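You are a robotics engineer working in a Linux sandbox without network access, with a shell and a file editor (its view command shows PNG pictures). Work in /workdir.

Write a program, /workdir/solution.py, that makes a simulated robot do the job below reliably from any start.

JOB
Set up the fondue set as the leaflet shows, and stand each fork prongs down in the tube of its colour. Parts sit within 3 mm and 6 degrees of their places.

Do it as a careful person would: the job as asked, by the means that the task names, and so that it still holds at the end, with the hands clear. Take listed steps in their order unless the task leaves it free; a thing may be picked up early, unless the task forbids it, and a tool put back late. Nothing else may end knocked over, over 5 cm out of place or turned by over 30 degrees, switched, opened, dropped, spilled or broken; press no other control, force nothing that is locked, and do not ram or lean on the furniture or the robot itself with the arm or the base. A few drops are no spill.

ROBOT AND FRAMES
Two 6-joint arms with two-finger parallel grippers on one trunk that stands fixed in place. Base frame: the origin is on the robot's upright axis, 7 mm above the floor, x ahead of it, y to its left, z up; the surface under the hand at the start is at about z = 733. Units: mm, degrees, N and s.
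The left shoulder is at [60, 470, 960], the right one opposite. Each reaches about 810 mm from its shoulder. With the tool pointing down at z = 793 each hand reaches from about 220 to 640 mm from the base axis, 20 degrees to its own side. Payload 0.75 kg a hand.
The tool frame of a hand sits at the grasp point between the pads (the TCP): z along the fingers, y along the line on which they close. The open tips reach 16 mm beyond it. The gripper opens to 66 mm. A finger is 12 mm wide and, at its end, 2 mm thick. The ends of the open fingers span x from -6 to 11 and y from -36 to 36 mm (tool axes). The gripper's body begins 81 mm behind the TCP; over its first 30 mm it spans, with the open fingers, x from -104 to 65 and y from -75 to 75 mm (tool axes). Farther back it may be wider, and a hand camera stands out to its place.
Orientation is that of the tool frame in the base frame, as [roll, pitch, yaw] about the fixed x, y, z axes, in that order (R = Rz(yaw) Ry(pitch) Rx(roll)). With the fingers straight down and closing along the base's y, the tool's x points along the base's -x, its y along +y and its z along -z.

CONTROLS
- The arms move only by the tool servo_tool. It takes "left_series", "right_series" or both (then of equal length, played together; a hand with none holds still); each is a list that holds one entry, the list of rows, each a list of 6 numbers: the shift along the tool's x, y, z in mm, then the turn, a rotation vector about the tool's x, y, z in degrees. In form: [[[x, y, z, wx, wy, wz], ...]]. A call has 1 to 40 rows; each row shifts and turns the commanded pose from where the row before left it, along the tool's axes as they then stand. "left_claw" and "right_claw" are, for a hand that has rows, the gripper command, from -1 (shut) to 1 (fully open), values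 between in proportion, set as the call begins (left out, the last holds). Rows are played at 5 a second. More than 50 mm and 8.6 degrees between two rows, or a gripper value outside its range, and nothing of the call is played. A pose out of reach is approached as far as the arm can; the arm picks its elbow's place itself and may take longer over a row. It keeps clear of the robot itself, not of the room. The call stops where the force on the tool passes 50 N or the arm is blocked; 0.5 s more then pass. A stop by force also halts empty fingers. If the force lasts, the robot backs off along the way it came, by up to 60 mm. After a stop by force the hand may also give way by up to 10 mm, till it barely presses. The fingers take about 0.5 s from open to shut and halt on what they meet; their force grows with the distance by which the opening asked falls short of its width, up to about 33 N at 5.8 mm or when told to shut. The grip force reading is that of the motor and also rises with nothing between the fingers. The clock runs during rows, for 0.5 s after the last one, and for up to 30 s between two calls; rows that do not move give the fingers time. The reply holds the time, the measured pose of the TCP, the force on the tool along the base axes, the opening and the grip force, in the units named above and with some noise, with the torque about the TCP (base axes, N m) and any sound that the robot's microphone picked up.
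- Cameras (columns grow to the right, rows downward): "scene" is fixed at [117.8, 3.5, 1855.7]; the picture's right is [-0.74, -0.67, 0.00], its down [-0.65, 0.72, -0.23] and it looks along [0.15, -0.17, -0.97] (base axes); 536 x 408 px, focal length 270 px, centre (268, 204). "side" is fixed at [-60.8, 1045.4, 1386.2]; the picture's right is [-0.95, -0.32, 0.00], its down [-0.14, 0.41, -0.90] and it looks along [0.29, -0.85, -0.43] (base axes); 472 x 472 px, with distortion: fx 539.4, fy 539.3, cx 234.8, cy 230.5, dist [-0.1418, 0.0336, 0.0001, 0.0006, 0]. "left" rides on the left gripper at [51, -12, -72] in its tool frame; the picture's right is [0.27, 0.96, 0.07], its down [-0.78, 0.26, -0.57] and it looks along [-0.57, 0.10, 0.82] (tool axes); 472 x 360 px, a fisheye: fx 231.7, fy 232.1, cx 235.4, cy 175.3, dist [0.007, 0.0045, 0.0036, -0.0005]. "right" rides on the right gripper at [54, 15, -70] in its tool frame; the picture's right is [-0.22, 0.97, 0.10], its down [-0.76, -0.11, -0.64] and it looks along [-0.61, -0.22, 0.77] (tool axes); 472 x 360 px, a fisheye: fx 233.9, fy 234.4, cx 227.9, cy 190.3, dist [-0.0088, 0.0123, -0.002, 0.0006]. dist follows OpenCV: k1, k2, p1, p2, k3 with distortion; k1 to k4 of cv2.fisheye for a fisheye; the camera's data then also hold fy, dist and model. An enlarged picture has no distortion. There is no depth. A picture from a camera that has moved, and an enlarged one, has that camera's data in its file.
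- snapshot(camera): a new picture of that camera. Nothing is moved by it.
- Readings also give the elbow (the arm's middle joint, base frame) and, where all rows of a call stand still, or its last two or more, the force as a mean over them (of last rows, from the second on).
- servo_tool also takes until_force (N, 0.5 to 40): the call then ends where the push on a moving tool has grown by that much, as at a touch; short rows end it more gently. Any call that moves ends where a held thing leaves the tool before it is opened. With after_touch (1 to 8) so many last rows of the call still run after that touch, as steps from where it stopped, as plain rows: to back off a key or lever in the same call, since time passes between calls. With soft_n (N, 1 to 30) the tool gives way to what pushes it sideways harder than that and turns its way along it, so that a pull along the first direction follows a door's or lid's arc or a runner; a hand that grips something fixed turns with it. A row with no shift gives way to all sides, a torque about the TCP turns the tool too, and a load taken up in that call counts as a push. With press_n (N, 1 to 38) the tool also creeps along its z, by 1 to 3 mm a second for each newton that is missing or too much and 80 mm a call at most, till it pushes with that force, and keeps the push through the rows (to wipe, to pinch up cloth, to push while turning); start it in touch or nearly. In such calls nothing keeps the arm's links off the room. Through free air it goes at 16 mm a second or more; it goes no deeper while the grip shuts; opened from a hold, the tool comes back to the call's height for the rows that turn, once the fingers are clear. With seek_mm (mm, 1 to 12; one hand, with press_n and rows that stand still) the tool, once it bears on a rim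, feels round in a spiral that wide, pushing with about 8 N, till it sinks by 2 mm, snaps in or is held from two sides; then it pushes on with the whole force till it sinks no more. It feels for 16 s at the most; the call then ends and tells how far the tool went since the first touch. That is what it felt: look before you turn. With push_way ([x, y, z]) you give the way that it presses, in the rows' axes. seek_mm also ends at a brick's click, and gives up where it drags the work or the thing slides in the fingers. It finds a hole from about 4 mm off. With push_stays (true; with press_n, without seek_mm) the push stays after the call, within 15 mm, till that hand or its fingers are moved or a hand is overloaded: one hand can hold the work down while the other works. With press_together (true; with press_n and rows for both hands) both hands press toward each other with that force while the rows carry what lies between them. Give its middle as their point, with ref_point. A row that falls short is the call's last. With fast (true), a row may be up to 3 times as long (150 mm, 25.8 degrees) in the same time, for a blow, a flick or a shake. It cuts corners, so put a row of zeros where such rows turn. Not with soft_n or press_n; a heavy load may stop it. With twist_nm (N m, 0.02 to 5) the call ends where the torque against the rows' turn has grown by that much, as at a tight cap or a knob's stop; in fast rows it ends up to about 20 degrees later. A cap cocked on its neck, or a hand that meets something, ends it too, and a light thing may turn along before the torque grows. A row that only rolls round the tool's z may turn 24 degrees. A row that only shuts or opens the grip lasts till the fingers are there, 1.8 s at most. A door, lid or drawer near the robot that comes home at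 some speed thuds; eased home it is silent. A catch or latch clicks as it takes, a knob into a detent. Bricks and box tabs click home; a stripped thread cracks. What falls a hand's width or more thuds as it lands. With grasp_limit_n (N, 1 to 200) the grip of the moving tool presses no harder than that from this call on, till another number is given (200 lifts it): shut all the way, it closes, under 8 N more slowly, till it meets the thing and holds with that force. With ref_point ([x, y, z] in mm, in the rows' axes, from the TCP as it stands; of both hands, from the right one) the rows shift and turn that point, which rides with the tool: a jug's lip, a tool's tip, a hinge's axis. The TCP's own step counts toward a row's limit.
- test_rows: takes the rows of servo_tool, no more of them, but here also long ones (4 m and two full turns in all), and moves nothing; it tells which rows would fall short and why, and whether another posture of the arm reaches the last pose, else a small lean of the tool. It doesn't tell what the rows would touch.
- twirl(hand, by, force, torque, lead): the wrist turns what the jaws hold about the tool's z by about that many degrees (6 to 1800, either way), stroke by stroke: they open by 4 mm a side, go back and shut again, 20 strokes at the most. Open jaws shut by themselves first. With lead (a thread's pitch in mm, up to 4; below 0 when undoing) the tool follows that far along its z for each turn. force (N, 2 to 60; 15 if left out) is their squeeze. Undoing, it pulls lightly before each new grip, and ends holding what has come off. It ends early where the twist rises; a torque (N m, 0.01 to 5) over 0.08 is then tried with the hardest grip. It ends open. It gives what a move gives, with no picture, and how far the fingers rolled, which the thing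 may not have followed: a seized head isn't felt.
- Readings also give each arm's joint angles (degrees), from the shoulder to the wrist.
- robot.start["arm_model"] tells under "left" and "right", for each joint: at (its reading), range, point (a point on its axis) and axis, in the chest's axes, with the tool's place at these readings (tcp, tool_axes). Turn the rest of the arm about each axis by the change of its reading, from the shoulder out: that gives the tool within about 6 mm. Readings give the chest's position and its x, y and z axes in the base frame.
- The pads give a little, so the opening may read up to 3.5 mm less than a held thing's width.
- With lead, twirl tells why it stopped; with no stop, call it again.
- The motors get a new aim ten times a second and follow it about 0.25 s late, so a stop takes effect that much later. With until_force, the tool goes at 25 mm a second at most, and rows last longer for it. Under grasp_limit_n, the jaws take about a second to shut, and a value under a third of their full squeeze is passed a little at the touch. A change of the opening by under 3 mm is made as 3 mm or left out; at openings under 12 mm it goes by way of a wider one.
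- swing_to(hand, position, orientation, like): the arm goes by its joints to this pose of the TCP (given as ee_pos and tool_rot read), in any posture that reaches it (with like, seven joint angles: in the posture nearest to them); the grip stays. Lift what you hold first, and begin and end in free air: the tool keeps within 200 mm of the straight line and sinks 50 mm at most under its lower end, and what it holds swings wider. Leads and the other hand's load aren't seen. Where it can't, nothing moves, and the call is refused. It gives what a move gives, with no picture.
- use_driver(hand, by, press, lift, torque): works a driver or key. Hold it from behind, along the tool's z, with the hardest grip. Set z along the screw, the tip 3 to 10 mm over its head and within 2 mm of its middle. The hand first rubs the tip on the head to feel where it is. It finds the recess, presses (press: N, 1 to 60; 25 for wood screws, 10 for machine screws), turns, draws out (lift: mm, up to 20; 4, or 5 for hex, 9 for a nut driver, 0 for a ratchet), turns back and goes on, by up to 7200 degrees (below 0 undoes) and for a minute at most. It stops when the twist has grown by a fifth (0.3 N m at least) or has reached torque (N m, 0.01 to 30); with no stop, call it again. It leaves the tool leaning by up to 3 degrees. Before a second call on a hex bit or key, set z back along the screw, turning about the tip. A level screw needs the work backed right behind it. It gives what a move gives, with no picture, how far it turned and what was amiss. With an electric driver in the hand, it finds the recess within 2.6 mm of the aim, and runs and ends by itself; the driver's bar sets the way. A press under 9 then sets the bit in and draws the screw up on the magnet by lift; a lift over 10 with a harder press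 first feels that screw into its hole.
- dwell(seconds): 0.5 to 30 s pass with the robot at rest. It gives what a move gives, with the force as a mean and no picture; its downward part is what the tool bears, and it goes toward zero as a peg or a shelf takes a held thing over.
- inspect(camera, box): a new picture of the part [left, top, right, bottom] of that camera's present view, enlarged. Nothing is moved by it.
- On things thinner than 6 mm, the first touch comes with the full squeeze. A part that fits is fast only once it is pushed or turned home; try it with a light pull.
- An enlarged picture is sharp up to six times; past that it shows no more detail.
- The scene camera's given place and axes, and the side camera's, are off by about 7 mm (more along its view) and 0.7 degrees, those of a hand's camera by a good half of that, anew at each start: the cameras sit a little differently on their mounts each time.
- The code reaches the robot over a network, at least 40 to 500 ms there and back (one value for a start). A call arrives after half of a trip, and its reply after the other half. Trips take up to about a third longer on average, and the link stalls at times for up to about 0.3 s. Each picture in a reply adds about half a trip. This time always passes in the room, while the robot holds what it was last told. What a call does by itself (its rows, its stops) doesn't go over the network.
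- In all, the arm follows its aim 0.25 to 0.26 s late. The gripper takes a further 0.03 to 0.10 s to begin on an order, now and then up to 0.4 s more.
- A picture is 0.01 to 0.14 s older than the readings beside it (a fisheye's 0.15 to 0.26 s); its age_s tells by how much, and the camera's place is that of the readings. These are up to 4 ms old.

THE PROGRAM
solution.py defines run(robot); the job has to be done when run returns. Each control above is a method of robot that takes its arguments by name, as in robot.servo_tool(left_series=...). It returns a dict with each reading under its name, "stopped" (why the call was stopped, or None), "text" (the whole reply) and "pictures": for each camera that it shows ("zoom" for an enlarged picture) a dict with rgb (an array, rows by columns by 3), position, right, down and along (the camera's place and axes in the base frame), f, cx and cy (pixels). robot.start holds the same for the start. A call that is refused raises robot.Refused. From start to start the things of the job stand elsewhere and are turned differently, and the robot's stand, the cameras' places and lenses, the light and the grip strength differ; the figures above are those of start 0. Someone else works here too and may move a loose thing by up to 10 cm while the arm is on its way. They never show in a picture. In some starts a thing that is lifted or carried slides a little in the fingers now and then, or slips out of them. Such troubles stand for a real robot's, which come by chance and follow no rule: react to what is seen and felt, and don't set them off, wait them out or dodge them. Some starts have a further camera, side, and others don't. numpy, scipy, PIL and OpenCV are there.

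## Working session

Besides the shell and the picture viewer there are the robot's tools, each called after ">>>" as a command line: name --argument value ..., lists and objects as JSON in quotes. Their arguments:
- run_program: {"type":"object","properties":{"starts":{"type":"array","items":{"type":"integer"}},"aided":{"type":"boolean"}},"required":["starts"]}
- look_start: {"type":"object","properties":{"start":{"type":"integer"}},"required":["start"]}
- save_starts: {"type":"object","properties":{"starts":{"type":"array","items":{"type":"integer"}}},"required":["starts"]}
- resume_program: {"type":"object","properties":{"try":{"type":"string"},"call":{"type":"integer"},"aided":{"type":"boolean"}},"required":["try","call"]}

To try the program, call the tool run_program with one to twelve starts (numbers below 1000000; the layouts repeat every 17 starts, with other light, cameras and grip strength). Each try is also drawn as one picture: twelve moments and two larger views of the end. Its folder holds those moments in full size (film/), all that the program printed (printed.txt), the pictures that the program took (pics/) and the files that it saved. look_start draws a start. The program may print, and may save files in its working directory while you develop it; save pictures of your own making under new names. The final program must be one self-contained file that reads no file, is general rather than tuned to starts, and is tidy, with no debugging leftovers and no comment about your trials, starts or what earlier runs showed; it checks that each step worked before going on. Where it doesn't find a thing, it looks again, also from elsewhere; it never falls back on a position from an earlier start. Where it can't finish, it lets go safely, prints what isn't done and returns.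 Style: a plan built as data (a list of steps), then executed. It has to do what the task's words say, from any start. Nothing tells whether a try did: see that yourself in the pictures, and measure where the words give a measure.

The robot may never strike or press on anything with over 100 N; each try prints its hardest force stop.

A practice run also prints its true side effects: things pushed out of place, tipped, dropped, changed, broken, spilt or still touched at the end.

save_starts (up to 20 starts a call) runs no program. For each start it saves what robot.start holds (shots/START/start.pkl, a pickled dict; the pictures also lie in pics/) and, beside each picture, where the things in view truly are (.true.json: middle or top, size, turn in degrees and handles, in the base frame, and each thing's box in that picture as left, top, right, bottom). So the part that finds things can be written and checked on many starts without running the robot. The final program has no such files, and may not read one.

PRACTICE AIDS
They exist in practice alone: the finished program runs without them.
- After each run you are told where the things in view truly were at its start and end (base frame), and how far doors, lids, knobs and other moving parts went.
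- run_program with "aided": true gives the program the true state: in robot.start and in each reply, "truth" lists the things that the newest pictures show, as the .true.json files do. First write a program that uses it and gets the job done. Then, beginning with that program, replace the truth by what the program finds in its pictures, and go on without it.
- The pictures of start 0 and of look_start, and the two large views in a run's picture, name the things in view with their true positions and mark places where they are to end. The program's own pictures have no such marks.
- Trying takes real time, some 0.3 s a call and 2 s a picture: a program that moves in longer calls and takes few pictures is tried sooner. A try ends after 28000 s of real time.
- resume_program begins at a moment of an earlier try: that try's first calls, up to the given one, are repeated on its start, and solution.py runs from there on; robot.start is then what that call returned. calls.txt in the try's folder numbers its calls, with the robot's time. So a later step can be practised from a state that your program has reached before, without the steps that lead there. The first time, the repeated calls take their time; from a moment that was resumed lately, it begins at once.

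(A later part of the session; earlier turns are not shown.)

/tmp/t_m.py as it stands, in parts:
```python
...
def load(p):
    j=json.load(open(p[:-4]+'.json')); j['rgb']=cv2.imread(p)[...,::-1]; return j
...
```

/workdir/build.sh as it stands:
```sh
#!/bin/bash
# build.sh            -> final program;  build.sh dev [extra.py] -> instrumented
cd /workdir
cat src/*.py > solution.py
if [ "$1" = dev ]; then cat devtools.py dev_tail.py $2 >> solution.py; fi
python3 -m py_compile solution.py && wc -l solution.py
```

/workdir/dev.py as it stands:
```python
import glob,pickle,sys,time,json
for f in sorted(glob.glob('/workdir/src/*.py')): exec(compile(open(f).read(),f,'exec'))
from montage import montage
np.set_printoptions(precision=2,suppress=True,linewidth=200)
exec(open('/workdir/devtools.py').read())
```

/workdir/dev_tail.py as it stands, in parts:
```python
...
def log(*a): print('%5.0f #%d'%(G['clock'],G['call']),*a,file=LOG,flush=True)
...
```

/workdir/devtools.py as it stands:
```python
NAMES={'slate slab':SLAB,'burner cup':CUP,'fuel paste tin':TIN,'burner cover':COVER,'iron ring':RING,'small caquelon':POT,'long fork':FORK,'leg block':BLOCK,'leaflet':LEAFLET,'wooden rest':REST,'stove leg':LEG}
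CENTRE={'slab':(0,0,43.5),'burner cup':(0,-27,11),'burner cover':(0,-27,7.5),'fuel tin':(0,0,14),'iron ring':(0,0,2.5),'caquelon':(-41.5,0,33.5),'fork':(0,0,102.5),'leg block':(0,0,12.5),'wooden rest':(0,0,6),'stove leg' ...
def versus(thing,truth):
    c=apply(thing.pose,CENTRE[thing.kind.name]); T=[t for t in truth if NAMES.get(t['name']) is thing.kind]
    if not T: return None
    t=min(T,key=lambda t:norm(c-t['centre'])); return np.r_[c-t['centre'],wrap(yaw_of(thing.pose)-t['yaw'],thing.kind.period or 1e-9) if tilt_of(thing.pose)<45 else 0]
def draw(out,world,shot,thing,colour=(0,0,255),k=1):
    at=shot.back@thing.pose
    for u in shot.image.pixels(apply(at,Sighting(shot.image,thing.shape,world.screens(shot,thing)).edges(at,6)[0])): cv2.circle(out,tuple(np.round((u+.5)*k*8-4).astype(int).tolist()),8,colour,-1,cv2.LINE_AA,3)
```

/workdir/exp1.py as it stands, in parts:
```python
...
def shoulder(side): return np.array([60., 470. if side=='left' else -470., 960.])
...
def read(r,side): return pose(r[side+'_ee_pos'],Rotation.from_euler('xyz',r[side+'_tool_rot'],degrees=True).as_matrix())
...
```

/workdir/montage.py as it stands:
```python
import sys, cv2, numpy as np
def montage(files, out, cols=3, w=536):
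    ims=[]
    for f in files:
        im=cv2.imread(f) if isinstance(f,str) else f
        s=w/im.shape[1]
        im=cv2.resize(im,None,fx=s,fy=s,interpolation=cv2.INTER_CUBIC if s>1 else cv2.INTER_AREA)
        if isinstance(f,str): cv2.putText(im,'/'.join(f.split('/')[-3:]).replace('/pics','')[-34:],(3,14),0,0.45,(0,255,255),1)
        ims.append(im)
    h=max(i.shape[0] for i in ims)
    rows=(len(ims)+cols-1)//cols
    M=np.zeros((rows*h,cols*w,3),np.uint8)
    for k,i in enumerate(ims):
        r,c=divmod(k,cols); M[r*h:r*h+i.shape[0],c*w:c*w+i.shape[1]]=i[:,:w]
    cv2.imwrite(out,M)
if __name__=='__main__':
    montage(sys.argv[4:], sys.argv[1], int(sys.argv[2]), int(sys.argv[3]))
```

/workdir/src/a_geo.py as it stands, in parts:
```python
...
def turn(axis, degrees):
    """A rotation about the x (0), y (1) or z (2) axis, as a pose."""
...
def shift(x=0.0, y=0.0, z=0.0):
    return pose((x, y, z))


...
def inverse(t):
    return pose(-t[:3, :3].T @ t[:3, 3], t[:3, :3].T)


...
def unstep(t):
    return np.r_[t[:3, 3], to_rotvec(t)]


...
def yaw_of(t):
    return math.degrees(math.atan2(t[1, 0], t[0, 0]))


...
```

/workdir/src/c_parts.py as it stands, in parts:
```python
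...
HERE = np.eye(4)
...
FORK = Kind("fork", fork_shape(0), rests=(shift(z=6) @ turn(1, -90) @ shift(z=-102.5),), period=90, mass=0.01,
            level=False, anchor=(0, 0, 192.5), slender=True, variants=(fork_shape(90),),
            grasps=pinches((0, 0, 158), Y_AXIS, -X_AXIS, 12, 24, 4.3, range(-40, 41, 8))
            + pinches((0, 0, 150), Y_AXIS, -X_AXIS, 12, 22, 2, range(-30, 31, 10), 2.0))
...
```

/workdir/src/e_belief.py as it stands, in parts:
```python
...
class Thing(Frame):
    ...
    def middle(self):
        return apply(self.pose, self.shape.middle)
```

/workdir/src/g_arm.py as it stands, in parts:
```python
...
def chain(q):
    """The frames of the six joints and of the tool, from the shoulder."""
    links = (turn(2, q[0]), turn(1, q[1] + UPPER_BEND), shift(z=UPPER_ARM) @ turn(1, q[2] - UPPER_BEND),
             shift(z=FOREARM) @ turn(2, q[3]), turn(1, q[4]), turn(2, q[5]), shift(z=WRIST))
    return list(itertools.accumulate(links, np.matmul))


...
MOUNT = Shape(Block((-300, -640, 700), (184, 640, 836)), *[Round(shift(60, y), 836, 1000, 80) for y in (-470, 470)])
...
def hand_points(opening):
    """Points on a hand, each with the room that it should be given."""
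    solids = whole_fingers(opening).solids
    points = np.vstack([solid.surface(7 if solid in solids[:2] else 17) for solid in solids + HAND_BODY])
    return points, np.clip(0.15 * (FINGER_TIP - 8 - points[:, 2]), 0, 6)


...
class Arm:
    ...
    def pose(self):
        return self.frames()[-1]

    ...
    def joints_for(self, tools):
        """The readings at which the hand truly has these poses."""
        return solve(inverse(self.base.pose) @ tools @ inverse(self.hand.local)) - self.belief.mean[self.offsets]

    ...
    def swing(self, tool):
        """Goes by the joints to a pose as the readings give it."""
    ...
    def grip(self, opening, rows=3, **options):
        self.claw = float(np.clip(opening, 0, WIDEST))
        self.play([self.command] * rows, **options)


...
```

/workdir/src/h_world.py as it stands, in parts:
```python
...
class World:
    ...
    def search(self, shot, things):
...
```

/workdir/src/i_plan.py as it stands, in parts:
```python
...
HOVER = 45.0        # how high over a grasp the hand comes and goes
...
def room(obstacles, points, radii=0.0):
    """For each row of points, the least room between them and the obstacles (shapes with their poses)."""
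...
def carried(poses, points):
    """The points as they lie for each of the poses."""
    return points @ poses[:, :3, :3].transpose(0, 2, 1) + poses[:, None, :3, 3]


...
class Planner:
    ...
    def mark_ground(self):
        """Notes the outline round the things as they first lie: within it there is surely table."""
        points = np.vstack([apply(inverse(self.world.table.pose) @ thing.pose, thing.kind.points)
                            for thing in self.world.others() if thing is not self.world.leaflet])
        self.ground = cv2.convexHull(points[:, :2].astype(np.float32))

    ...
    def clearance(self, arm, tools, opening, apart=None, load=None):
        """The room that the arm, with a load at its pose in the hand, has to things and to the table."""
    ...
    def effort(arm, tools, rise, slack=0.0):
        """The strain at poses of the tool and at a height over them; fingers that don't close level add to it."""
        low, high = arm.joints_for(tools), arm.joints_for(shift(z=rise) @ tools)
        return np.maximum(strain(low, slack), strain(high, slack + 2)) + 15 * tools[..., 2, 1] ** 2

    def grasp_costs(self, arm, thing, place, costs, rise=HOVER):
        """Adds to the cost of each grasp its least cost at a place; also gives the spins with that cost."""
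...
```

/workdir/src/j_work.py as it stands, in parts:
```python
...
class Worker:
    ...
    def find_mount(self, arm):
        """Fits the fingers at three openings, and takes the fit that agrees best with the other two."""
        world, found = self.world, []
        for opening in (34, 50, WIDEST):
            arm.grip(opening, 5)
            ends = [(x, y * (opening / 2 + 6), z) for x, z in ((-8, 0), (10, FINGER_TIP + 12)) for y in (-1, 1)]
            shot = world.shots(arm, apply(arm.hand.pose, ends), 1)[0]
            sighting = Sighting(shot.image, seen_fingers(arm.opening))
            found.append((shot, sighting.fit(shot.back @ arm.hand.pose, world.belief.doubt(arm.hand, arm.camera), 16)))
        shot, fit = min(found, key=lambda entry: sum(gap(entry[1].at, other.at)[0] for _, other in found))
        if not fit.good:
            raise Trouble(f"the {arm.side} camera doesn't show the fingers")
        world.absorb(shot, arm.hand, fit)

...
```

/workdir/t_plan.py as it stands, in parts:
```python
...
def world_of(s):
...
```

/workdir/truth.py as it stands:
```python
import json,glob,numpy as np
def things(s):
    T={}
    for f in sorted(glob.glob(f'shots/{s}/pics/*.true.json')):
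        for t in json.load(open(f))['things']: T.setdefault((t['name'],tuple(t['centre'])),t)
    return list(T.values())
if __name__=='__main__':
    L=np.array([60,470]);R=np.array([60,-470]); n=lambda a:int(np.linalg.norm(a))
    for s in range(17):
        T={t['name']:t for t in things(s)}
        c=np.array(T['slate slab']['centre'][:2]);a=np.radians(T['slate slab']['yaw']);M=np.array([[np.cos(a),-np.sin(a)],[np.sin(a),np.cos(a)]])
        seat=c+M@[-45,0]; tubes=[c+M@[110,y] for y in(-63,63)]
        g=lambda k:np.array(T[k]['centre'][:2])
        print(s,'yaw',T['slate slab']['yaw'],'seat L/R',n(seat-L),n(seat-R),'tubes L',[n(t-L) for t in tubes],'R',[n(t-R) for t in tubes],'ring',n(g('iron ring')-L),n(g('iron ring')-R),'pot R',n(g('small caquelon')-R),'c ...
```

>>> run_program --starts '[1,11,12,16]' --aided true

```text
start 1: the program ran to its end; ended at 77 s after 37 calls; force stops 0; side effects: none; picture: runs/021_start1/film.png
truly, at the start (base frame, mm): slate slab middle [549.0, -80.0, 782.0], turned -78.0 degrees; burner cup middle [376.0, -150.0, 749.0], turned 120.0 degrees; fuel paste tin middle [356.0, -282.0, 752.0], turned 31.0 degrees; burner cover middle [338.0, -12.0, 746.0], turned -145.0 degrees; stove leg middle [388.0, -404.0, 788.0], turned 178.0 degrees; stove leg middle [376.0, -445.0, 788.0], turned -36.0 degrees; stove leg middle [364.0, -485.0, 788.0], turned 86.0 degrees; iron ring middle [573.0, 199.0, 753.0], turned 104.0 degrees; small caquelon middle [590.0, -385.0, 772.0], turned -138.0 degrees; long fork middle [286.0, 196.0, 744.0], turned 98.0 degrees; long fork middle [441.0, 258.0, 744.0], turned -76.0 degrees; long fork middle [324.0, 271.0, 744.0], turned -81.0 degrees; long fork middle [373.0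, 223.0, 744.0], turned 89.0 degrees; leg block middle [376.0, -445.0, 751.0], turned -106.0 degrees; wooden rest middle [576.0, 196.0, 744.0], turned -86.0 degrees
truly, at the end (base frame, mm): slate slab middle [549.0, -80.0, 782.0], turned -78.0 degrees; burner cup middle [376.0, -150.0, 749.0], turned 120.0 degrees; fuel paste tin middle [356.0, -282.0, 752.0], turned 31.0 degrees; burner cover middle [338.0, -12.0, 746.0], turned -145.0 degrees; stove leg middle [388.0, -404.0, 788.0], turned 178.0 degrees; stove leg middle [376.0, -445.0, 788.0], turned -36.0 degrees; stove leg middle [364.0, -485.0, 788.0], turned 86.0 degrees; iron ring middle [573.0, 199.0, 753.0], turned 104.0 degrees; small caquelon middle [590.0, -385.0, 772.0], turned -138.0 degrees; long fork middle [286.0, 196.0, 744.0], turned 98.0 degrees; long fork middle [441.0, 258.0, 744.0], turned -76.0 degrees; long fork middle [324.0, 271.0, 744.0], turned -81.0 degrees; long fork middle [373.0, 223.0, 744.0], turned 89.0 degrees; wooden rest middle [576.0, 196.0, 744.0], turned -86.0 degrees; leg block middle [376.0, -445.0, 751.0], turned -106.0 degrees; leaflet middle [846.0, -12.0, 871.0], turned -90.0 degrees

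start 11: the program ran to its end; ended at 83 s after 37 calls; force stops 0; side effects: none; picture: runs/021_start11/film.png
truly, at the start (base frame, mm): slate slab middle [603.0, -80.0, 782.0], turned -89.0 degrees; burner cup middle [427.0, -173.0, 749.0], turned 102.0 degrees; fuel paste tin middle [283.0, -184.0, 752.0], turned -94.0 degrees; burner cover middle [373.0, -43.0, 746.0], turned -12.0 degrees; stove leg middle [371.0, -355.0, 788.0], turned -54.0 degrees; stove leg middle [389.0, -393.0, 788.0], turned 44.0 degrees; stove leg middle [408.0, -430.0, 788.0], turned 103.0 degrees; iron ring middle [548.0, 250.0, 753.0], turned -65.0 degrees; small caquelon middle [583.0, -382.0, 772.0], turned 50.0 degrees; long fork middle [366.0, 249.0, 744.0], turned -98.0 degrees; long fork middle [268.0, 284.0, 744.0], turned 96.0 degrees; long fork middle [309.0, 263.0, 744.0], turned -81.0 degrees; long fork middle [422.0, 274.0, 744.0], turned 93.0 degrees; wooden rest middle [551.0, 252.0, 744.0], turned -85.0 degrees; leg block middle [389.0, -393.0, 751.0], turned -64.0 degrees
truly, at the end (base frame, mm): slate slab middle [603.0, -80.0, 782.0], turned -89.0 degrees; burner cup middle [427.0, -173.0, 749.0], turned 102.0 degrees; fuel paste tin middle [283.0, -184.0, 752.0], turned -94.0 degrees; burner cover middle [373.0, -43.0, 746.0], turned -12.0 degrees; stove leg middle [371.0, -355.0, 788.0], turned -54.0 degrees; stove leg middle [389.0, -393.0, 788.0], turned 44.0 degrees; stove leg middle [408.0, -430.0, 788.0], turned 103.0 degrees; iron ring middle [548.0, 250.0, 753.0], turned -65.0 degrees; small caquelon middle [583.0, -382.0, 772.0], turned 50.0 degrees; long fork middle [366.0, 249.0, 744.0], turned -98.0 degrees; long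 fork middle [268.0, 284.0, 744.0], turned 96.0 degrees; long fork middle [309.0, 263.0, 744.0], turned -81.0 degrees; long fork middle [422.0, 274.0, 744.0], turned 93.0 degrees; wooden rest middle [551.0, 252.0, 744.0], turned -85.0 degrees; leaflet middle [815.0, -2.0, 871.0], turned -87.0 degrees; leg block middle [389.0, -393.0, 751.0], turned -64.0 degrees

start 12: the program ran to its end; ended at 90 s after 39 calls; force stops 0; side effects: none; picture: runs/021_start12/film.png
truly, at the start (base frame, mm): slate slab middle [593.0, -117.0, 782.0], turned -89.0 degrees; burner cup middle [368.0, -137.0, 749.0], turned 144.0 degrees; fuel paste tin middle [352.0, -282.0, 752.0], turned 106.0 degrees; burner cover middle [357.0, 0.0, 746.0], turned -82.0 degrees; stove leg middle [389.0, -476.0, 788.0], turned -102.0 degrees; stove leg middle [363.0, -509.0, 788.0], turned -85.0 degrees; stove leg middle [336.0, -542.0, 788.0], turned -9.0 degrees; iron ring middle [547.0, 158.0, 753.0], turned 125.0 degrees; small caquelon middle [565.0, -406.0, 772.0], turned -179.0 degrees; long fork middle [360.0, 208.0, 744.0], turned -94.0 degrees; long fork middle [407.0, 202.0, 744.0], turned -89.0 degrees; long fork middle [325.0, 198.0, 744.0], turned -89.0 degrees; long fork middle [445.0, 208.0, 744.0], turned -93.0 degrees; leg block middle [363.0, -509.0, 751.0], turned -128.0 degrees; wooden rest middle [547.0, 160.0, 744.0], turned -78.0 degrees
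truly, at the end (base frame, mm): slate slab middle [593.0, -117.0, 782.0], turned -89.0 degrees; burner cup middle [368.0, -137.0, 749.0], turned 144.0 degrees; fuel paste tin middle [352.0, -282.0, 752.0], turned 106.0 degrees; burner cover middle [357.0, 0.0, 746.0], turned -82.0 degrees; stove leg middle [389.0, -476.0, 788.0], turned -102.0 degrees; stove leg middle [363.0, -509.0, 788.0], turned -85.0 degrees; stove leg middle [336.0, -542.0, 788.0], turned -9.0 degrees; iron ring middle [547.0, 158.0, 753.0], turned 125.0 degrees; small caquelon middle [565.0, -406.0, 772.0], turned -179.0 degrees; long fork middle [360.0, 208.0, 744.0], turned -94.0 degrees; long fork middle [407.0, 202.0, 744.0], turned -89.0 degrees; long fork middle [325.0, 198.0, 744.0], turned -89.0 degrees; long fork middle [445.0, 208.0, 744.0], turned -93.0 degrees; wooden rest middle [547.0, 160.0, 744.0], turned -78.0 degrees; leg block middle [363.0, -509.0, 751.0], turned -128.0 degrees

start 16: the program ran to its end; ended at 73 s after 37 calls; force stops 0; side effects: none; picture: runs/021_start16/film.png
truly, at the start (base frame, mm): slate slab middle [549.0, -128.0, 781.0], turned -108.0 degrees; burner cup middle [362.0, -114.0, 749.0], turned -102.0 degrees; fuel paste tin middle [321.0, -301.0, 752.0], turned -157.0 degrees; burner cover middle [378.0, 32.0, 745.0], turned 105.0 degrees; stove leg middle [336.0, -377.0, 787.0], turned -7.0 degrees; stove leg middle [332.0, -419.0, 787.0], turned 129.0 degrees; stove leg middle [327.0, -461.0, 787.0], turned -21.0 degrees; iron ring middle [617.0, 174.0, 752.0], turned 95.0 degrees; small caquelon middle [554.0, -388.0, 771.0], turned -28.0 degrees; long fork middle [319.0, 203.0, 744.0], turned 83.0 degrees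; long fork middle [350.0, 212.0, 744.0], turned -95.0 degrees; long fork middle [419.0, 212.0, 744.0], turned -85.0 degrees; long fork middle [471.0, 154.0, 744.0], turned 84.0 degrees; wooden rest middle [620.0, 176.0, 744.0], turned -108.0 degrees; leg block middle [332.0, -419.0, 750.0], turned -96.0 degrees
truly, at the end (base frame, mm): slate slab middle [549.0, -128.0, 781.0], turned -108.0 degrees; burner cup middle [362.0, -114.0, 749.0], turned -102.0 degrees; fuel paste tin middle [321.0, -301.0, 752.0], turned -157.0 degrees; burner cover middle [378.0, 32.0, 745.0], turned 105.0 degrees; stove leg middle [336.0, -377.0, 787.0], turned -7.0 degrees; stove leg middle [332.0, -419.0, 787.0], turned 129.0 degrees; stove leg middle [327.0, -461.0, 787.0], turned -21.0 degrees; iron ring middle [617.0, 174.0, 752.0], turned 95.0 degrees; small caquelon middle [554.0, -388.0, 771.0], turned -28.0 degrees; long fork middle [319.0, 203.0, 744.0], turned 83.0 degrees; long fork middle [350.0, 212.0, 744.0], turned -95.0 degrees; long fork middle [419.0, 212.0, 744.0], turned -85.0 degrees; long fork middle [471.0, 154.0, 744.0], turned 84.0 degrees; wooden rest middle [620.0, 176.0, 744.0], turned -108.0 degrees; leaflet middle [864.0, -125.0, 871.0], turned -94.0 degrees; leg block middle [332.0, -419.0, 750.0], turned -96.0 degrees
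```

```bash
cd /workdir && grep -h -E 'FING|calib' runs/021_start*/log.txt | cut -c1-120; python - <<'E'
import json
for s in (0,1):
  d=json.load(open(f'/workdir/shots/{s}/pics/000_scene.true.json'))
  for t in (d if isinstance(d,list) else d.get('things',d)):
    if 'caqu' in t['name'] or 'tin' in t['name']: print(t)
E
```

```text
   33 #15 FING 0.72 [ 1.4 -0.5  0.4  0.1 -0.2 -0.2]
   36 #17 FING 0.69 [ 1.2 -0.6  0.9 -0.  -0.1 -0.3]
   38 #19 FING 0.74 [ 1.4 -0.6  0.5 -0.2 -0.2 -0.4]
   47 #24 calib right off [ 0.1  0.1 -0.2 -0.1  0.9 -2.6] base [ 0.1 -0.2 -0.9  0.1  0.1  0. ] cam [ 1.   1.2  0.2 -0.1 
   62 #28 FING 0.80 [ 3.1  3.2 -4.9 -0.1 -0.4 -0. ]
   65 #30 FING 0.69 [ 2.9  3.3 -4.5 -0.  -0.4  0. ]
   68 #32 FING 0.75 [ 3.2  3.2 -5.   0.1 -0.5  0.1]
   77 #37 calib left off [-0.2  0.2  0.3  1.  -0.2 -2.3] base [-1.2 -2.9  0.8  0.1 -0.1 -0. ] cam [-4.  -0.5  5.4  0.3  
   33 #15 FING 0.79 [ 2.3 -0.6 -4.4 -0.1 -0.   0.2]
   36 #17 FING 0.74 [ 2.3 -0.6 -4.4 -0.2  0.   0.1]
   38 #19 FING 0.70 [ 2.4 -0.7 -4.5 -0.3  0.2  0. ]
   47 #24 calib right off [ 0.6  0.2  0.2 -1.2  3.   0.2] base [-0.5  8.  -0.5  0.   0.   0. ] cam [ 1.5 -1.2  4.7 -0.2 
   62 #28 FING 0.76 [-1.6 -0.4  6.9 -0.6  0.4  0.1]
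   65 #30 FING 0.80 [-1.7 -0.4  7.1 -0.5  0.3  0.3]
   67 #32 FING 0.85 [-1.6 -0.3  7.  -0.4  0.3  0.4]
   82 #37 calib left off [ 0.4  0.2 -0.2 -1.   1.7  1.3] base [-6.3  4.5 -0.8  0.1 -0.   0. ] cam [ 1.4  2.7 -6.3 -0.5 -
   36 #17 FING 0.82 [-2.2  0.2  1.8  0.1 -0.2  0.5]
   40 #19 FING 0.81 [-2.3  0.1  2.1 -0.  -0.2  0.4]
   44 #21 FING 0.74 [-2.4  0.1  2.2 -0.1 -0.1  0.3]
   55 #26 calib right off [ 0.2  0.2  0.1  0.  -0.5 -1.6] base [-2.9  0.2 -0.7 -0.   0.   0. ] cam [-0.9 -0.3 -3.1  0.2 
   70 #30 FING 0.88 [-4.2  6.2 -0.9 -0.3 -0.3 -0. ]
   73 #32 FING 0.80 [-4.4  6.3 -0.6 -0.3 -0.3  0.1]
   76 #34 FING 0.55 [-2.5  3.  -6.3 -0.1 -0.5 -1.6]
   89 #39 calib left off [ 0.2 -0.2 -0.2 -1.6 -1.9 -1.1] base [-6.4  2.6 -1.5  0.   0.1  0. ] cam [-4.7 -5.  -2.6  0.  -
   29 #15 FING 0.65 [ 1.   0.  -4.3 -0.1 -0.3  0.3]
   31 #17 FING 0.75 [ 1.1 -0.  -4.3 -0.2 -0.5  0.2]
   34 #19 FING 0.77 [ 1.2  0.  -4.7 -0.3 -0.5  0.2]
   43 #24 calib right off [ 0.5 -0.1  0.1 -1.8 -0.2 -1.2] base [-5.1 -1.4 -0.5  0.   0.1  0. ] cam [ 0.4 -1.   4.1  0.4 
   57 #28 FING 0.83 [ 0.4  3.3  3.2  0.1 -0.5 -0.3]
   60 #30 FING 0.77 [ 0.4  3.4  3.2  0.1 -0.5 -0.3]
   63 #32 FING 0.73 [ 0.5  3.5  3.   0.2 -0.6 -0.1]
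   73 #37 calib left off [ 0.3  0.1 -0.3 -2.3 -0.9  0.6] base [-3.1 -0.   0.2  0.1 -0.   0. ] cam [-3.6  2.  -2.5  0.2  
{'name': 'fuel paste tin', 'centre': [240.0, -341.0, 747.0], 'size': [59.0, 59.0, 28.0], 'yaw': -70.0, 'tilt': 0, 'foot_top_z': [733.0, 761.0], 'box': [293, 176, 307, 191]}
{'name': 'small caquelon', 'centre': [485.0, -463.0, 767.0], 'size': [227.0, 144.0, 67.0], 'yaw': -136.0, 'tilt': 0, 'foot_top_z': [733.0, 800.0], 'box': [250, 108, 303, 142]}
{'name': 'fuel paste tin', 'centre': [356.0, -282.0, 752.0], 'size': [59.0, 59.0, 28.0], 'yaw': 31.0, 'tilt': 0, 'foot_top_z': [738.0, 766.0], 'box': [310, 272, 322, 294]}
{'name': 'small caquelon', 'centre': [590.0, -385.0, 772.0], 'size': [227.0, 144.0, 67.0], 'yaw': -138.0, 'tilt': 0, 'foot_top_z': [738.0, 805.0], 'box': [394, 218, 462, 312]}
```

```bash
cd /workdir && python - <<'E'
import re,glob,numpy as np
for f in sorted(glob.glob('runs/*/log.txt')):
    out=[]
    for m in re.finditer(r'caquelon tilt (\S+) true \[(.*?)\] yaw (\S+) tilt (\S+) belief-true \[(.*?)\]',open(f).read()):
        t=np.array(m[2].split(),float); d=np.array(m[5].split(),float); a=np.radians(float(m[3]))
        out.append('y%d z%d (%.1f %.1f)'%(float(m[3]),t[2],np.cos(a)*d[0]+np.sin(a)*d[1],-np.sin(a)*d[0]+np.cos(a)*d[1]))
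    if out: print(f[5:15],' | '.join(out[1:3]+out[-3:]))
E
sed -i 's/for opening in (34, 50, WIDEST):/for opening in (30, 42, 54):/' src/j_work.py; grep -n -A60 'MOVE caquelon' runs/020_start1/log.txt | sed -n 18,62p | cut -c1-130
```

```text
016_start4 y142 z33 (-2.4 2.2) | y142 z86 (-2.4 2.9) | y4 z140 (0.3 2.2) | y4 z140 (-0.5 2.4) | y4 z140 (-0.6 2.4)
018_start4 y142 z33 (-5.4 0.2) | y139 z72 (-4.9 -1.8) | y-1 z161 (-3.1 -0.5) | y0 z147 (-2.7 0.6) | y0 z135 (-2.5 0.8)
018_start7 y-160 z33 (-2.9 -3.5) | y-164 z76 (-5.8 -6.2) | y-160 z33 (-2.9 -3.5) | y-160 z33 (-2.9 -3.5) | y-164 z76 (-5.8 -6.2)
020_start1 y-60 z33 (-1.8 -0.2) | y-56 z60 (-2.2 0.9) | y0 z163 (-1.8 1.1) | y0 z146 (-2.4 1.3) | y1 z135 (-2.0 0.7)
020_start4 y142 z33 (-4.7 1.6) | y140 z70 (-4.6 -0.6) | y-1 z164 (-2.3 0.7) | y0 z145 (-2.7 1.2) | y1 z135 (-2.6 1.0)
634-  780 #485    pic 95 caquelon score 0.57 len 398 d [  3.2  -6.2 -11.2  -2.2  -8.3   3.1] 
635-  780 #485    pic 96 caquelon score 0.70 len 16 d [-0.1  0.2 -0.1 -0.1  0.  -0. ] 
636-  780 #485    caquelon tilt 9.0 true [300.9 -27.2  60.5] yaw -56 tilt 9 belief-true [-0.5  2.3  0.8]
637-  786 #486    travel right err [-2.1  0.5  0. ] q [  43   35   65  -11   62 -108] open 4.6
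638-  786 #488    pic 97 slab score 0.46 len 217 d [ 0.3  0.1  0.   0.  -0.  -0. ] 
639-  786 #488    pic 98 slab score 0.00 len 0 d [0. 0. 0. 0. 0. 0.] MISS
640-  786 #488    pic 97 iron ring score 0.61 len 219 d [-0.2  0.1  0.  -0.  -0.  -0.1] 
641-  786 #488    pic 98 iron ring score 0.49 len 83 d [ 0.  0. -0.  0.  0.  0.] 
642-  786 #488    pic 97 caquelon score 0.63 len 552 d [ 0.2 -0.7 -0.3 -0.1 -0.4  2.8] 
643-  786 #488    pic 98 caquelon score 0.62 len 293 d [-0.  -0.   0.1 -0.   0.   0.1] 
644-  786 #488    caquelon tilt 0.1 true [-85.   -5.4 164.5] yaw 2 tilt 0 belief-true [-2.  -0.   0.4]
645-  790 #489      creep err [0.4 0.3 1.2] 0.9 sl 0+00-+ open 4.6
646-  792 #490      creep err [ 0.4  0.4 -0.3] 1.0 sl 0+00-+ open 4.6
647-  792 #490    hover 11 [ 0.4  0.4 10.7]
648-  792 #492    pic 99 slab score 0.43 len 195 d [ 0.2  0.2  0.1  0.1 -0.  -0. ] 
649-  792 #492    pic 100 slab score 0.41 len 36 d [-0.  0. -0.  0.  0. -0.] 
650-  792 #492    pic 99 iron ring score 0.59 len 183 d [-0.   0.1  0.  -0.   0.  -0. ] 
651-  792 #492    pic 100 iron ring score 0.50 len 59 d [ 0.2  0.7 -0.   0.   0.  -0. ] 
652-  792 #492    pic 99 caquelon score 0.61 len 540 d [ 0. -0. -0. -0. -0.  0.] 
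653-  792 #492    pic 100 caquelon score 0.59 len 271 d [ 0.  0. -0.  0. -0. -0.] 
654-  792 #492    caquelon tilt 1.0 true [-83.7   0.4 146.5] yaw -1 tilt 1 belief-true [-2.2 -0.4 -0.1]
655-  794 #493      creep err [-0.6  0.5 -0.2] 1.2 sl 0+0--+ open 4.6
656-  795 #494      creep err [-0.  -0.2  0.1] 1.1 sl 000--+ open 4.6
657-  796 #495      creep err [-0.  -0.2  0. ] 1.1 sl 000--+ open 4.6
658-  797 #496      creep err [-0.  -0.2  0. ] 1.1 sl 000--+ open 4.6
659-  798 #497      creep err [-0.  -0.2  0. ] 1.1 sl 000--+ open 4.6
660-  799 #498      creep err [-0.  -0.2  0. ] 1.1 sl 000--+ open 4.6
661-  800 #499      creep err [0.5 0.3 0.9] 0.9 sl 000--+ open 4.6
662-  800 #499    hover 6.5 [0.5 0.3 7.4]
663-  802 #500      creep err [ 1.3 -0.6 -0.1] 1.0 sl 0+0--+ open 4.6
664-  802 #500    sink [ 1.3 -0.6  2.8]
665-  803 #501      creep err [-0.4 -1.2 -1. ] 1.4 sl 000++- open 4.6
666-  804 #502      creep err [-0.8  0.5  0.7] 1.4 sl 000+-+ open 4.6
667-  805 #503      creep err [-0.4  0.2  0.1] 1.3 sl 000--+ open 4.6
668-  805 #503    hover 2 [-0.4  0.2  2.6]
669-  806 #504      creep err [-0.4 -2.5  0.2] 0.5 sl 00+--+ open 4.3
670-  808 #505    grip 16.3 -> 16.2 0.0
671-  810 #506      straight err [-1.1 -1.5  3.1] 0.3 open 16.2
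672-  810 #507    pic 101 slab score 0.45 len 88 d [ 0.2  0.2  0.   0.  -0.  -0. ] 
673-  810 #507    pic 101 caquelon score 0.73 len 563 d [-0.4  0.8 -0.2 -0.2 -0.2  0. ] 
674-  810 #507    caquelon tilt 0.3 true [-82.   -1.  135.5] yaw -1 tilt 0 belief-true [-2.2  0.1 -0.2]
675-  810 #507 DONE caquelon error 0.83 [ 2.4 -0.7 -0.1 -0.2 -0.1  0.4] true [-82.   -1.  135.5] yaw -1 tilt 0 belief-true [-2.2  
676-  819 #518 survey slab 0.57/2068, leaf 0.60/1705, caqu* 0.70/1343, ring* 0.56/525, rest 0.62/1031, bloc 0.67/479, cove* 0.83/6
677:  819 #518 MOVE caquelon right cost 0.4 grasp 38 final real 702
678-  831 #519    travel right err [-0.5 -2.3 -3.5] q [ 43  39  55  12  69 -45] open 24.4
```

```bash
cd /workdir && sed -i "s/'caquelon':(-41.5/'caquelon':(-39.3/" devtools.py; grep -B3 'DONE fuel' runs/020_start[147]/log.txt | grep 'pic.*tin' | cut -c1-140; python montage.py /tmp/m.png 3 472 runs/020_start0/o019.jpg runs/020_start0/o018.jpg runs/020_start0/o015.jpg
```

```text
runs/020_start1/log.txt-  274 #144    pic 31 fuel tin score 0.79 len 228 d [-0.6 -0.3 -2.8  0.4 -0.3 -0. ] 
runs/020_start1/log.txt-  336 #184    pic 38 fuel tin score 0.74 len 252 d [-1.   0.  -1.   0.   0.6 -0. ] 
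runs/020_start4/log.txt-  164 #101    pic 19 fuel tin score 0.76 len 256 d [-1.4  0.8 -1.5  0.3  1.3  0. ] 
runs/020_start7/log.txt-  175 #106    pic 19 fuel tin score 0.69 len 250 d [ 0.7  0.2 -0.9  0.1  0.6  0. ] 
```

View /tmp/m.png

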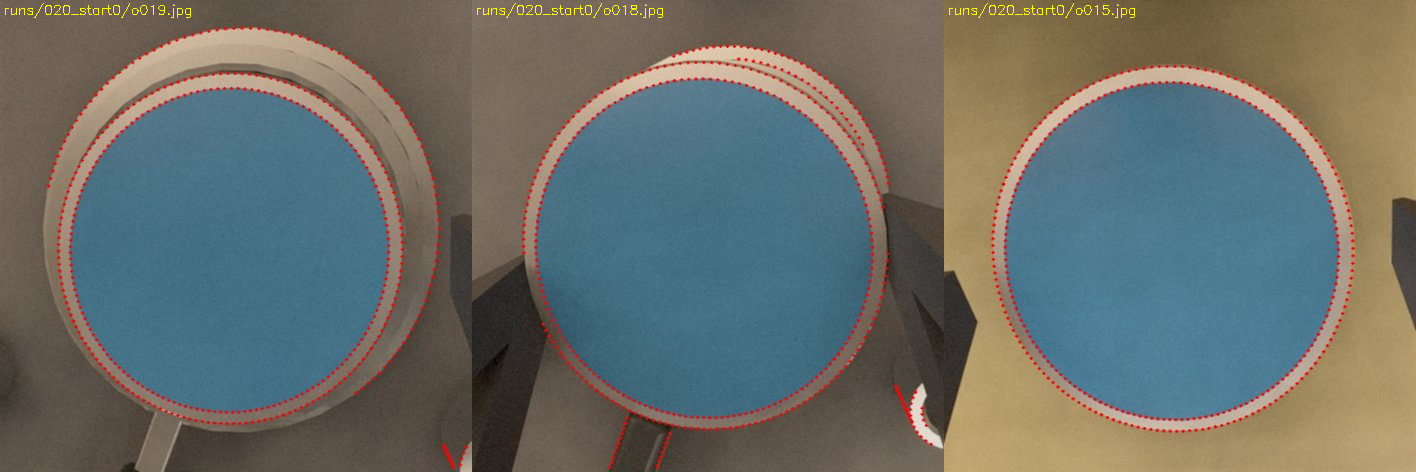

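```bash
cd /workdir && grep -E 'find .*fork' runs/020_start0/log.txt | cut -c1-170; grep -B6 -A8 "yellow fork isn't" runs/020_start0/log.txt | cut -c1-150; cat t_plan.py; grep survey runs/020_start1/log.txt | grep -o -E '#[0-9]+|[a-z]+\*? [0-9./]+ MOVED [0-9. ]+' | tr '\n' ' '
```

```text
    5 #13 find red fork (array([227.9, 213.7, 736.1]), 90, 'true [190.  386.8   5.5] yaw -148 tilt 90 belief-true [-0.6  2.4  0.6]')
    5 #13 find yellow fork (array([310.4, 217.3, 735.9]), 90, 'true [234.6 315.6   5.5] yaw -155 tilt 90 belief-true [-0.7  2.5  0.4]')
    5 #13 find green fork (array([345. , 161.1, 735.6]), 90, 'true [202.8 256.8   5.5] yaw -152 tilt 90 belief-true [-0.3  1.8  0.2]')
    5 #13 find blue fork (array([276.1, 236.5, 735.4]), 90, 'true [232.9 352.7   5.5] yaw -148 tilt 90 belief-true [-0.2  2.4 -0.2]')
  202 #229 TROUBLE there is no way to grip the red fork and to put it in its place
  202 #240 survey slab 0.61/2801, leaf 0.63/1693, caqu 0.60/1360, ring 0.76/1114, rest 0.62/666, bloc 0.58/519, cove 0.77/773, cup* 0.53/416, tin 0.71
  202 #240 MOVE yellow fork left cost 1.5 grasp 2 final real 257
  292 #241    travel left err [ 2.7 -1.  -0.8] q [-21  14 135 -52  31 115] open 24.2
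  292 #242    pic 32 yellow fork score 0.08 len 307 d [-1.   0.5 -0.5  0.2 -0.  -0.1] MISS
  292 #242    yellow fork tilt 90.0 true [232.9 352.7   5.5] yaw -148 tilt 90 belief-true [  0.8 -34.4   1.1]
  292 #242 TROUBLE the yellow fork isn't where it was
  300 #255 survey slab 0.61/2801, leaf 0.63/1693, caqu 0.61/1360, ring 0.76/1114, rest 0.62/666, bloc 0.58/519, cove 0.77/773, cup* 0.53/416, tin 0.71
  300 #255 MOVE yellow fork left cost 1.3 grasp 3 final real 272
  312 #256    travel left err [0.7 0.6 1.4] q [-21  12 134 -34  31 100] open 24.2
  312 #257    pic 34 yellow fork score 0.45 len 303 d [-0.1  0.4 -0.6 -0.2 -0.  -0.1] 
  312 #257    yellow fork tilt 90.0 true [264.9 319.2   5.5] yaw -155 tilt 90 belief-true [-1.1  2.5  1.2]
  317 #258      creep err [-0.8  0.3  0.5] 0.5 sl 0+0--+ open 24.2
  318 #259      creep err [-1.1  0.7 -1.3] 0.7 sl 0+0--+ open 24.2
  318 #259    hover 13 [-1.1  0.7 11.7]
exec(open('dev.py').read())
import truth
def world_of(s):
    st=pickle.load(open(f'shots/{s}/start.pkl','rb'))
    class R: start=st
    w=World(R); T=truth.things(s); z=[t for t in T if t['name']=='slate slab'][0]['foot_top_z'][0]; w.table.nominal=shift(z=z); w.belief.covariance*=1e-3
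    free={k.name:[t for t in w.things if t.kind is k] for k in NAMES.values()}
    for t in T:
        k=NAMES.get(t['name'])
        if not k or not free[k.name]: continue
        if k is FORK: P=flat(*t['centre'],t['yaw'])@turn(1,-90)
        else: P=flat(*t['centre'],t['yaw'])
        P=P@shift(*-np.array(CENTRE[k.name])); P[2,3]=z+(6 if k is FORK else 12 if k is RING else 5 if k is LEG else 0)
        free[k.name].pop().put(w.table,inverse(w.table.pose)@P,np.zeros((6,6)))
    for a in w.arms: a.joints=solve(inverse(a.shoulder)@flat(230,a.sign*680,1080,a.sign*50)@turn(1,180)); a.parked=True
    return w
if __name__=='__main__':
  for s in map(int,sys.argv[1:]):
    w=world_of(s); P=Planner(w); P.mark_ground(); S=w.slab.pose; t0=time.time(); line=''
    for st in make_plan(w,dict(zip(COLOURS,TUBES))):
        out=[]; th=next(p for p in st.parts if not p.seated); th.seated=True; rise=st.depth+25
        if not th.located: line+=' ?'; continue
        for _ in range(3):
            try: m=P.move_for(th,S@st.place,rise)
            except Trouble as e: out.append('NONE'); break
            a=m.arm; q0=a.joints; t1=th.pose@m.spin@m.grasp.at; k=[g is m.grasp for g in th.kind.grasps].index(True); rows=''; target=S@st.place
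            try:
                a.opening=a.claw=m.grasp.opening; r=P.route(a,shift(z=HOVER)@t1); a.joints=a.joints_for(shift(z=HOVER)@t1); a.held=th; a.opening=m.grasp.width; a.claw=0; th.put(a.hand,inverse(m.grasp.at),np.zeros((6,6)))
                target=P.place_for(a,m.spot@th.kind.turns,25) if m.spot is not None else P.place_for(a,target@th.kind.turns,rise)
                r2=P.route(a,shift(z=rise if m.spot is None else 25)@target@m.grasp.at)
            except Trouble as e: rows='NOROUTE'
            t=inverse(m.grasp.at)[:3,3]
            out.append('%s%.0f%s'%(a.side[0],m.cost,rows)+('(%.0f)'%(np.degrees(np.arctan2(t[2]-12,3-t[0])),) if th.kind is FORK and m.spot is None else ''))
            a.held=None; a.joints=q0; th.put(w.table,inverse(w.table.pose)@target,np.zeros((6,6)))
            if m.spot is None: break
        line+=' '+'>'.join(out)
    print(s,S[:2,3].round(),round(yaw_of(S)),line.replace(', ',','),'t%.0f'%(time.time()-t0),flush=True)
#12 #113 #155 cup* 0.67/454 MOVED 0.9 0.8 tin* 0.79/375 MOVED 0.9 0.7 #195 #238 cup* 0.70/140 MOVED 0.7 0.6 #290 bloc 0.65/479 MOVED 1.6 1.5 cup* 0.65/160 MOVED 0.1 0.1 #333 bloc 0.65/479 MOVED 0.7 0.5 cup* 0.64/164 MOVED 0.1 0.1 #369 bloc 0.67/479 MOVED 1.7 1.1 cup* 0.64/144 MOVED 0.2 0.2 #417 ring* 0.65/1095 MOVED 4.5 0.1 rest 0.63/1142 MOVED 7.2 5.4 cove* 0.69/545 MOVED 4.2 0.3 cup* 0.71/61 MOVED 5.2 0.6 leg* 0.40/33 MOVED 8.5 0.1 #472 cup* 0.48/149 MOVED 8.6 3.8 leg* 0.76/50 MOVED 3.6 0.0 #518 cove* 0.83/60 MOVED 3.9 0.2 cup* 0.70/61 MOVED 2.9 2.1 #565 #627 leg* 0.55/51 MOVED 3.0 0.0 #653 #677 #700 #722 #747 gree 0.47/551 MOVED 5.8 0.4 #769 gree 0.47/551 MOVED 6.9 0.3 #792 yell 0.50/540 MOVED 4.5 1.6 #813 yell 0.50/540 MOVED 4.0 0.6 #901 #988 
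```

```bash
cd /workdir && cat t_why.py | head -40; cat > /tmp/a.py <<'E'
exec(open('t_plan.py').read().split("if __name__")[0])
w=world_of(0); P=Planner(w); P.mark_ground()
f=min(w.forks,key=lambda f:f.middle[0]); print(f.middle,yaw_of(f.pose), f.pose[:3,2])
a=w.arms[1]; own=np.array([g.cost for g in FORK.grasps])
for off in (np.zeros(6),[-1,.8,-.1,3.7,.7,-.9]):
    w.belief.mean[a.offsets]=off
    c=P.grasp_costs(a,f,f.pose,own)[0]; print(c)
tools=f.pose@FORK.turns[:,None]@FORK.grips
e=P.effort(a,tools,HOVER)
for k in np.argsort(e,None)[:14]:
    i,j=np.unravel_index(k,e.shape); t=tools[i,j]; print(i,j,'%.1f'%e[i,j],a.joints_for(t).round(),t[:3,2],P.clearance(a,t[None],24,f))
E
cp /tmp/a.py t_a.py; python t_a.py
```

```text
import sys; sys.argv=sys.argv[:1]
exec(open('t_plan.py').read())
w=world_of(0); P=Planner(w); P.mark_ground(); S=w.slab.pose
for i,stp in enumerate(make_plan(w,dict(zip(COLOURS,TUBES)))):
    th=next(p for p in stp.parts if not p.seated); th.seated=True
    if i==6: break
    th.put(w.slab,stp.place,np.zeros((6,6)))
m=P.move_for(th,S@stp.place,34); a=m.arm; t1=th.pose@m.spin@m.grasp.at
a.opening=a.claw=m.grasp.opening; print(len(P.route(a,shift(z=HOVER)@t1)))
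a.joints=a.joints_for(shift(z=HOVER)@t1); a.held=th; a.opening=m.grasp.width; a.claw=0; th.put(a.hand,inverse(m.grasp.at),np.zeros((6,6)))
T=P.place_for(a,m.spot@th.kind.turns,25); goal=shift(z=25)@T@m.grasp.at; print(a.joints,a.joints_for(goal),t1[:3,3],goal[:3,3])
steps=np.linspace(0,1,31)
for way in P.ways(a,goal,steps**2*(3-2*steps)):
  for rise in(0,55,95,150):
    t=way.copy(); t[:,2,3]+=rise*np.sin(np.pi*steps); p=a.joints_for(t); print(rise,p.min(0).round(),p.max(0).round(),np.abs(np.diff(p,axis=0)).max().round(),np.minimum(*P.clearance(a,t,28,th,th))[::3].round())
[228.13 213.33 739.  ] -88.0 [-0.03  1.    0.  ]
[ inf  inf  inf  inf  inf  inf  inf  inf  inf  inf  inf  inf  inf  inf  inf  inf  inf  inf  inf  inf  inf  inf  inf  inf  inf 4.68  inf  inf  inf  inf  inf  inf 4.72  inf  inf  inf]
[ inf  inf  inf  inf  inf  inf  inf  inf  inf  inf  inf  inf  inf  inf  inf  inf  inf  inf  inf  inf  inf  inf  inf  inf  inf 4.68  inf  inf  inf  inf  inf  inf 4.7   inf  inf  inf]
0 7 0.0 [-56.  23. 130.   9.  40.  21.] [-0.01  0.28 -0.96] (array([-24.18]), array([1.7]))
0 9 0.0 [-61.  32. 119.  12.  59.  15.] [-0.02  0.53 -0.85] (array([-36.48]), array([1.7]))
0 10 0.0 [-62.  37. 113.  13.  67.  14.] [-0.02  0.64 -0.77] (array([-36.57]), array([0.71]))
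0 8 0.0 [-58.  27. 124.  11.  50.  18.] [-0.01  0.41 -0.91] (array([-31.1]), array([1.7]))
0 27 0.0 [-58.  25. 126.   9.  46.  19.] [-0.01  0.34 -0.94] (array([-25.15]), array([4.]))
0 28 0.0 [-61.  31. 118.  11.  58.  16.] [-0.02  0.5  -0.87] (array([-34.98]), array([4.]))
0 26 0.0 [-55.  20. 133.   6.  35.  25.] [-0.01  0.17 -0.98] (array([-17.75]), array([4.]))
0 6 0.1 [-53.  19. 135.   5.  31.  27.] [-0.    0.14 -0.99] (array([-18.88]), array([1.7]))
23 9 1.0 [-68.  31. 123.  24.  56.  -6.] [ 0.2   0.54 -0.82] (array([-52.72]), array([-1.73]))
23 10 1.0 [-68.  36. 116.  22.  65.  -5.] [ 0.18  0.65 -0.74] (array([-52.96]), array([-6.56]))
23 27 1.0 [-67.  24. 130.  27.  43.  -7.] [ 0.23  0.35 -0.91] (array([-47.21]), array([0.5]))
23 8 1.0 [-67.  26. 129.  26.  46.  -7.] [ 0.22  0.41 -0.88] (array([-52.86]), array([-1.73]))
23 28 1.0 [-68.  30. 122.  23.  55.  -5.] [ 0.21  0.51 -0.84] (array([-51.28]), array([0.5]))
1 6 1.0 [-45.  24. 128. -12.  43.  51.] [-0.26  0.13 -0.96] (array([-2.34]), array([-1.73]))
```

```bash
cd /workdir && cat > x_probe.py <<'E'
def experiment(robot):
    w=Worker(robot); a=w.world.arms[1]
    def T(x,y,z,lean,roll=0): return shift(x,y,z)@turn(2,-90)@turn(1,180+lean)@turn(0,roll)
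    a.swing(T(300,260,900,15)); base=a.shoulder@chain(a.command)[-1]
    for x in (290,270,255,240,225,210):
      for lean in (10,25):
        tools=[base]+[T(x,260,z,lean) for z in range(820,735,-5)]
        rows=[unstep(inverse(p)@q).tolist() for p,q in zip(tools,tools[1:])]
        r=robot.test_rows(left_series=[rows])
        pts,rad=hand_points(66)
        mine=room([(MOUNT,HERE)],carried(np.array(tools[1:]),pts),rad)
        log(x,lean,'mine first bad row',1+np.argmax(mine<0) if (mine<0).any() else None,r['text'][:330].replace('\n',' '))
E
./build.sh dev x_probe.py
```

```text
2159 solution.py
```

>>> run_program --starts '[0]' --aided true

```text
start 0: the program ran to its end; ended at 5 s after 13 calls; force stops 0; side effects: none; picture: runs/022_start0/film.png
truly, at the start (base frame, mm): slate slab middle [468.0, -141.0, 777.0], turned 60.0 degrees; burner cup middle [236.0, -132.0, 744.0], turned -96.0 degrees; fuel paste tin middle [240.0, -341.0, 747.0], turned -70.0 degrees; burner cover middle [274.0, 34.0, 741.0], turned 176.0 degrees; stove leg middle [264.0, -453.0, 783.0], turned -74.0 degrees; stove leg middle [243.0, -489.0, 783.0], turned 43.0 degrees; stove leg middle [221.0, -526.0, 783.0], turned 84.0 degrees; iron ring middle [460.0, 202.0, 748.0], turned 83.0 degrees; small caquelon middle [485.0, -463.0, 767.0], turned -136.0 degrees; long fork middle [279.0, 237.0, 739.0], turned -88.0 degrees; long fork middle [228.0, 217.0, 739.0], turned -88.0 degrees; long fork middle [347.0, 163.0, 739.0], turned -92.0 degrees; long fork middle [312.0, 220.0, 739.0], turned -95.0 degrees; wooden rest middle [464.0, 201.0, 739.0], turned -112.0 degrees; leg block middle [243.0, -489.0, 746.0], turned -120.0 degrees; leaflet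 middle [758.0, -66.0, 866.0], turned -94.0 degrees
truly, at the end (base frame, mm): slate slab middle [468.0, -141.0, 777.0], turned 60.0 degrees; burner cup middle [236.0, -132.0, 744.0], turned -96.0 degrees; fuel paste tin middle [240.0, -341.0, 747.0], turned -70.0 degrees; burner cover middle [274.0, 34.0, 741.0], turned 176.0 degrees; stove leg middle [264.0, -453.0, 783.0], turned -74.0 degrees; stove leg middle [243.0, -489.0, 783.0], turned 43.0 degrees; stove leg middle [221.0, -526.0, 783.0], turned 84.0 degrees; iron ring middle [460.0, 202.0, 748.0], turned 83.0 degrees; small caquelon middle [485.0, -463.0, 767.0], turned -136.0 degrees; long fork middle [279.0, 237.0, 739.0], turned -88.0 degrees; long fork middle [228.0, 217.0, 739.0], turned -88.0 degrees; long fork middle [347.0, 163.0, 739.0], turned -92.0 degrees; long fork middle [312.0, 220.0, 739.0], turned -95.0 degrees; wooden rest middle [464.0, 201.0, 739.0], turned -112.0 degrees; leg block middle [243.0, -489.0, 746.0], turned -120.0 degrees; leaflet middle [758.0, -66.0, 866.0], turned -94.0 degrees
```

```bash
cd /workdir && cat runs/022*/log.txt | cut -c1-330
```

```text
    2 #2 290 10 mine first bad row None every row is in reach
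    2 #3 290 25 mine first bad row None every row is in reach
    2 #4 270 10 mine first bad row None every row is in reach
    2 #5 270 25 mine first bad row None every row is in reach
    2 #6 255 10 mine first bad row 11 every row is in reach
    2 #7 255 25 mine first bad row 9 every row is in reach
    2 #8 240 10 mine first bad row 2 left hand would fall short: row 13, 14, 15, 16, 17 (row 13: the arm would meet the robot's body; short by 7.0 mm and 0.0 degrees; no clear posture reaches the last pose from here; it does with the tool turned by [0.0, 15.0, 3.0] degrees about the base axes)
    2 #9 240 25 mine first bad row 1 left hand would fall short: row 11, 12, 13, 14, 15, 16, 17 (row 11: the arm would meet the robot's body; short by 8.0 mm and 0.0 degrees; no clear posture reaches the last pose from here; it does with the tool turned by [0.0, 14.0, 6.0] degrees about the base axes)
    2 #10 225 10 mine first bad row 1 left hand would fall short: row 2, 3, 4, 5, 6, 7, 8, 9, 10, 11, 12, 13, 14, 15, 16, 17 (row 2: the arm would meet the robot's body; short by 5.0 mm and 0.0 degrees; no clear posture reaches the last pose from here; it does with the tool turned by [0.0, 30.0, 5.0] degrees about the base axes)
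    2 #11 225 25 mine first bad row 1 left hand would fall short: row 1, 2, 3, 4, 5, 6, 7, 8, 9, 10, 11, 12, 13, 14, 15, 16, 17 (row 1: the arm would meet the robot's body; short by 3.0 mm and 0.0 degrees; no clear posture reaches the last pose from here; it does with the tool turned by [0.0, 27.0, 13.0] degrees about the base a
    2 #12 210 10 mine first bad row 1 left hand would fall short: row 1, 2, 3, 4, 5, 6, 7, 8, 9, 10, 11, 12, 13, 14, 15, 16, 17 (row 1: the arm would meet the robot's body; short by 15.0 mm and 1.0 degrees; no clear posture reaches the last pose from here)
    2 #13 210 25 mine first bad row 1 left hand would fall short: row 1, 2, 3, 4, 5, 6, 7, 8, 9, 10, 11, 12, 13, 14, 15, 16, 17 (row 1: the arm would meet the robot's body; short by 16.0 mm and 1.0 degrees; no clear posture reaches the last pose from here)
    2 #13 END real 3
```

```bash
cd /workdir && cat > x_probe.py <<'E'
def experiment(robot):
    import re
    w=Worker(robot); a=w.world.arms[1]
    def T(x,y,z,lean,yaw=-90): return shift(x,y,z)@turn(2,yaw)@turn(1,180+lean)
    a.swing(T(300,260,900,15)); base=a.shoulder@chain(a.command)[-1]
    for op in (66,22):
     a.grip(op,6)
     for y,lean,yaw in ((260,10,-90),(210,-10,-90),(210,-30,-90),(50,-10,-90),(50,0,180),(50,0,0)):
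      line=''
      for z in (745,765,785,810,840,880):
        xs=np.arange(330,130,-5); tools=[base]+[T(x,y,z,lean,yaw) for x in xs]
        rows=[unstep(inverse(p)@q).tolist() for p,q in zip(tools,tools[1:])]
        r=robot.test_rows(left_series=[rows]); m=re.search(r'\(row (\d+): (.{14})',r['text'])
        pts,rad=hand_points(op)
        mine=room([(MOUNT,HERE)],carried(np.array(tools[1:]),pts),rad)
        line+=' | z%d %s/%s'%(z,(str(xs[int(m[1])-1])+('' if 'would' in m[2] else m[2])) if m else '-',xs[np.argmax(mine<0)] if (mine<0).any() else '-')
      log(op,y,lean,yaw,line)
E
./build.sh dev x_probe.py
```

```text
2164 solution.py
```

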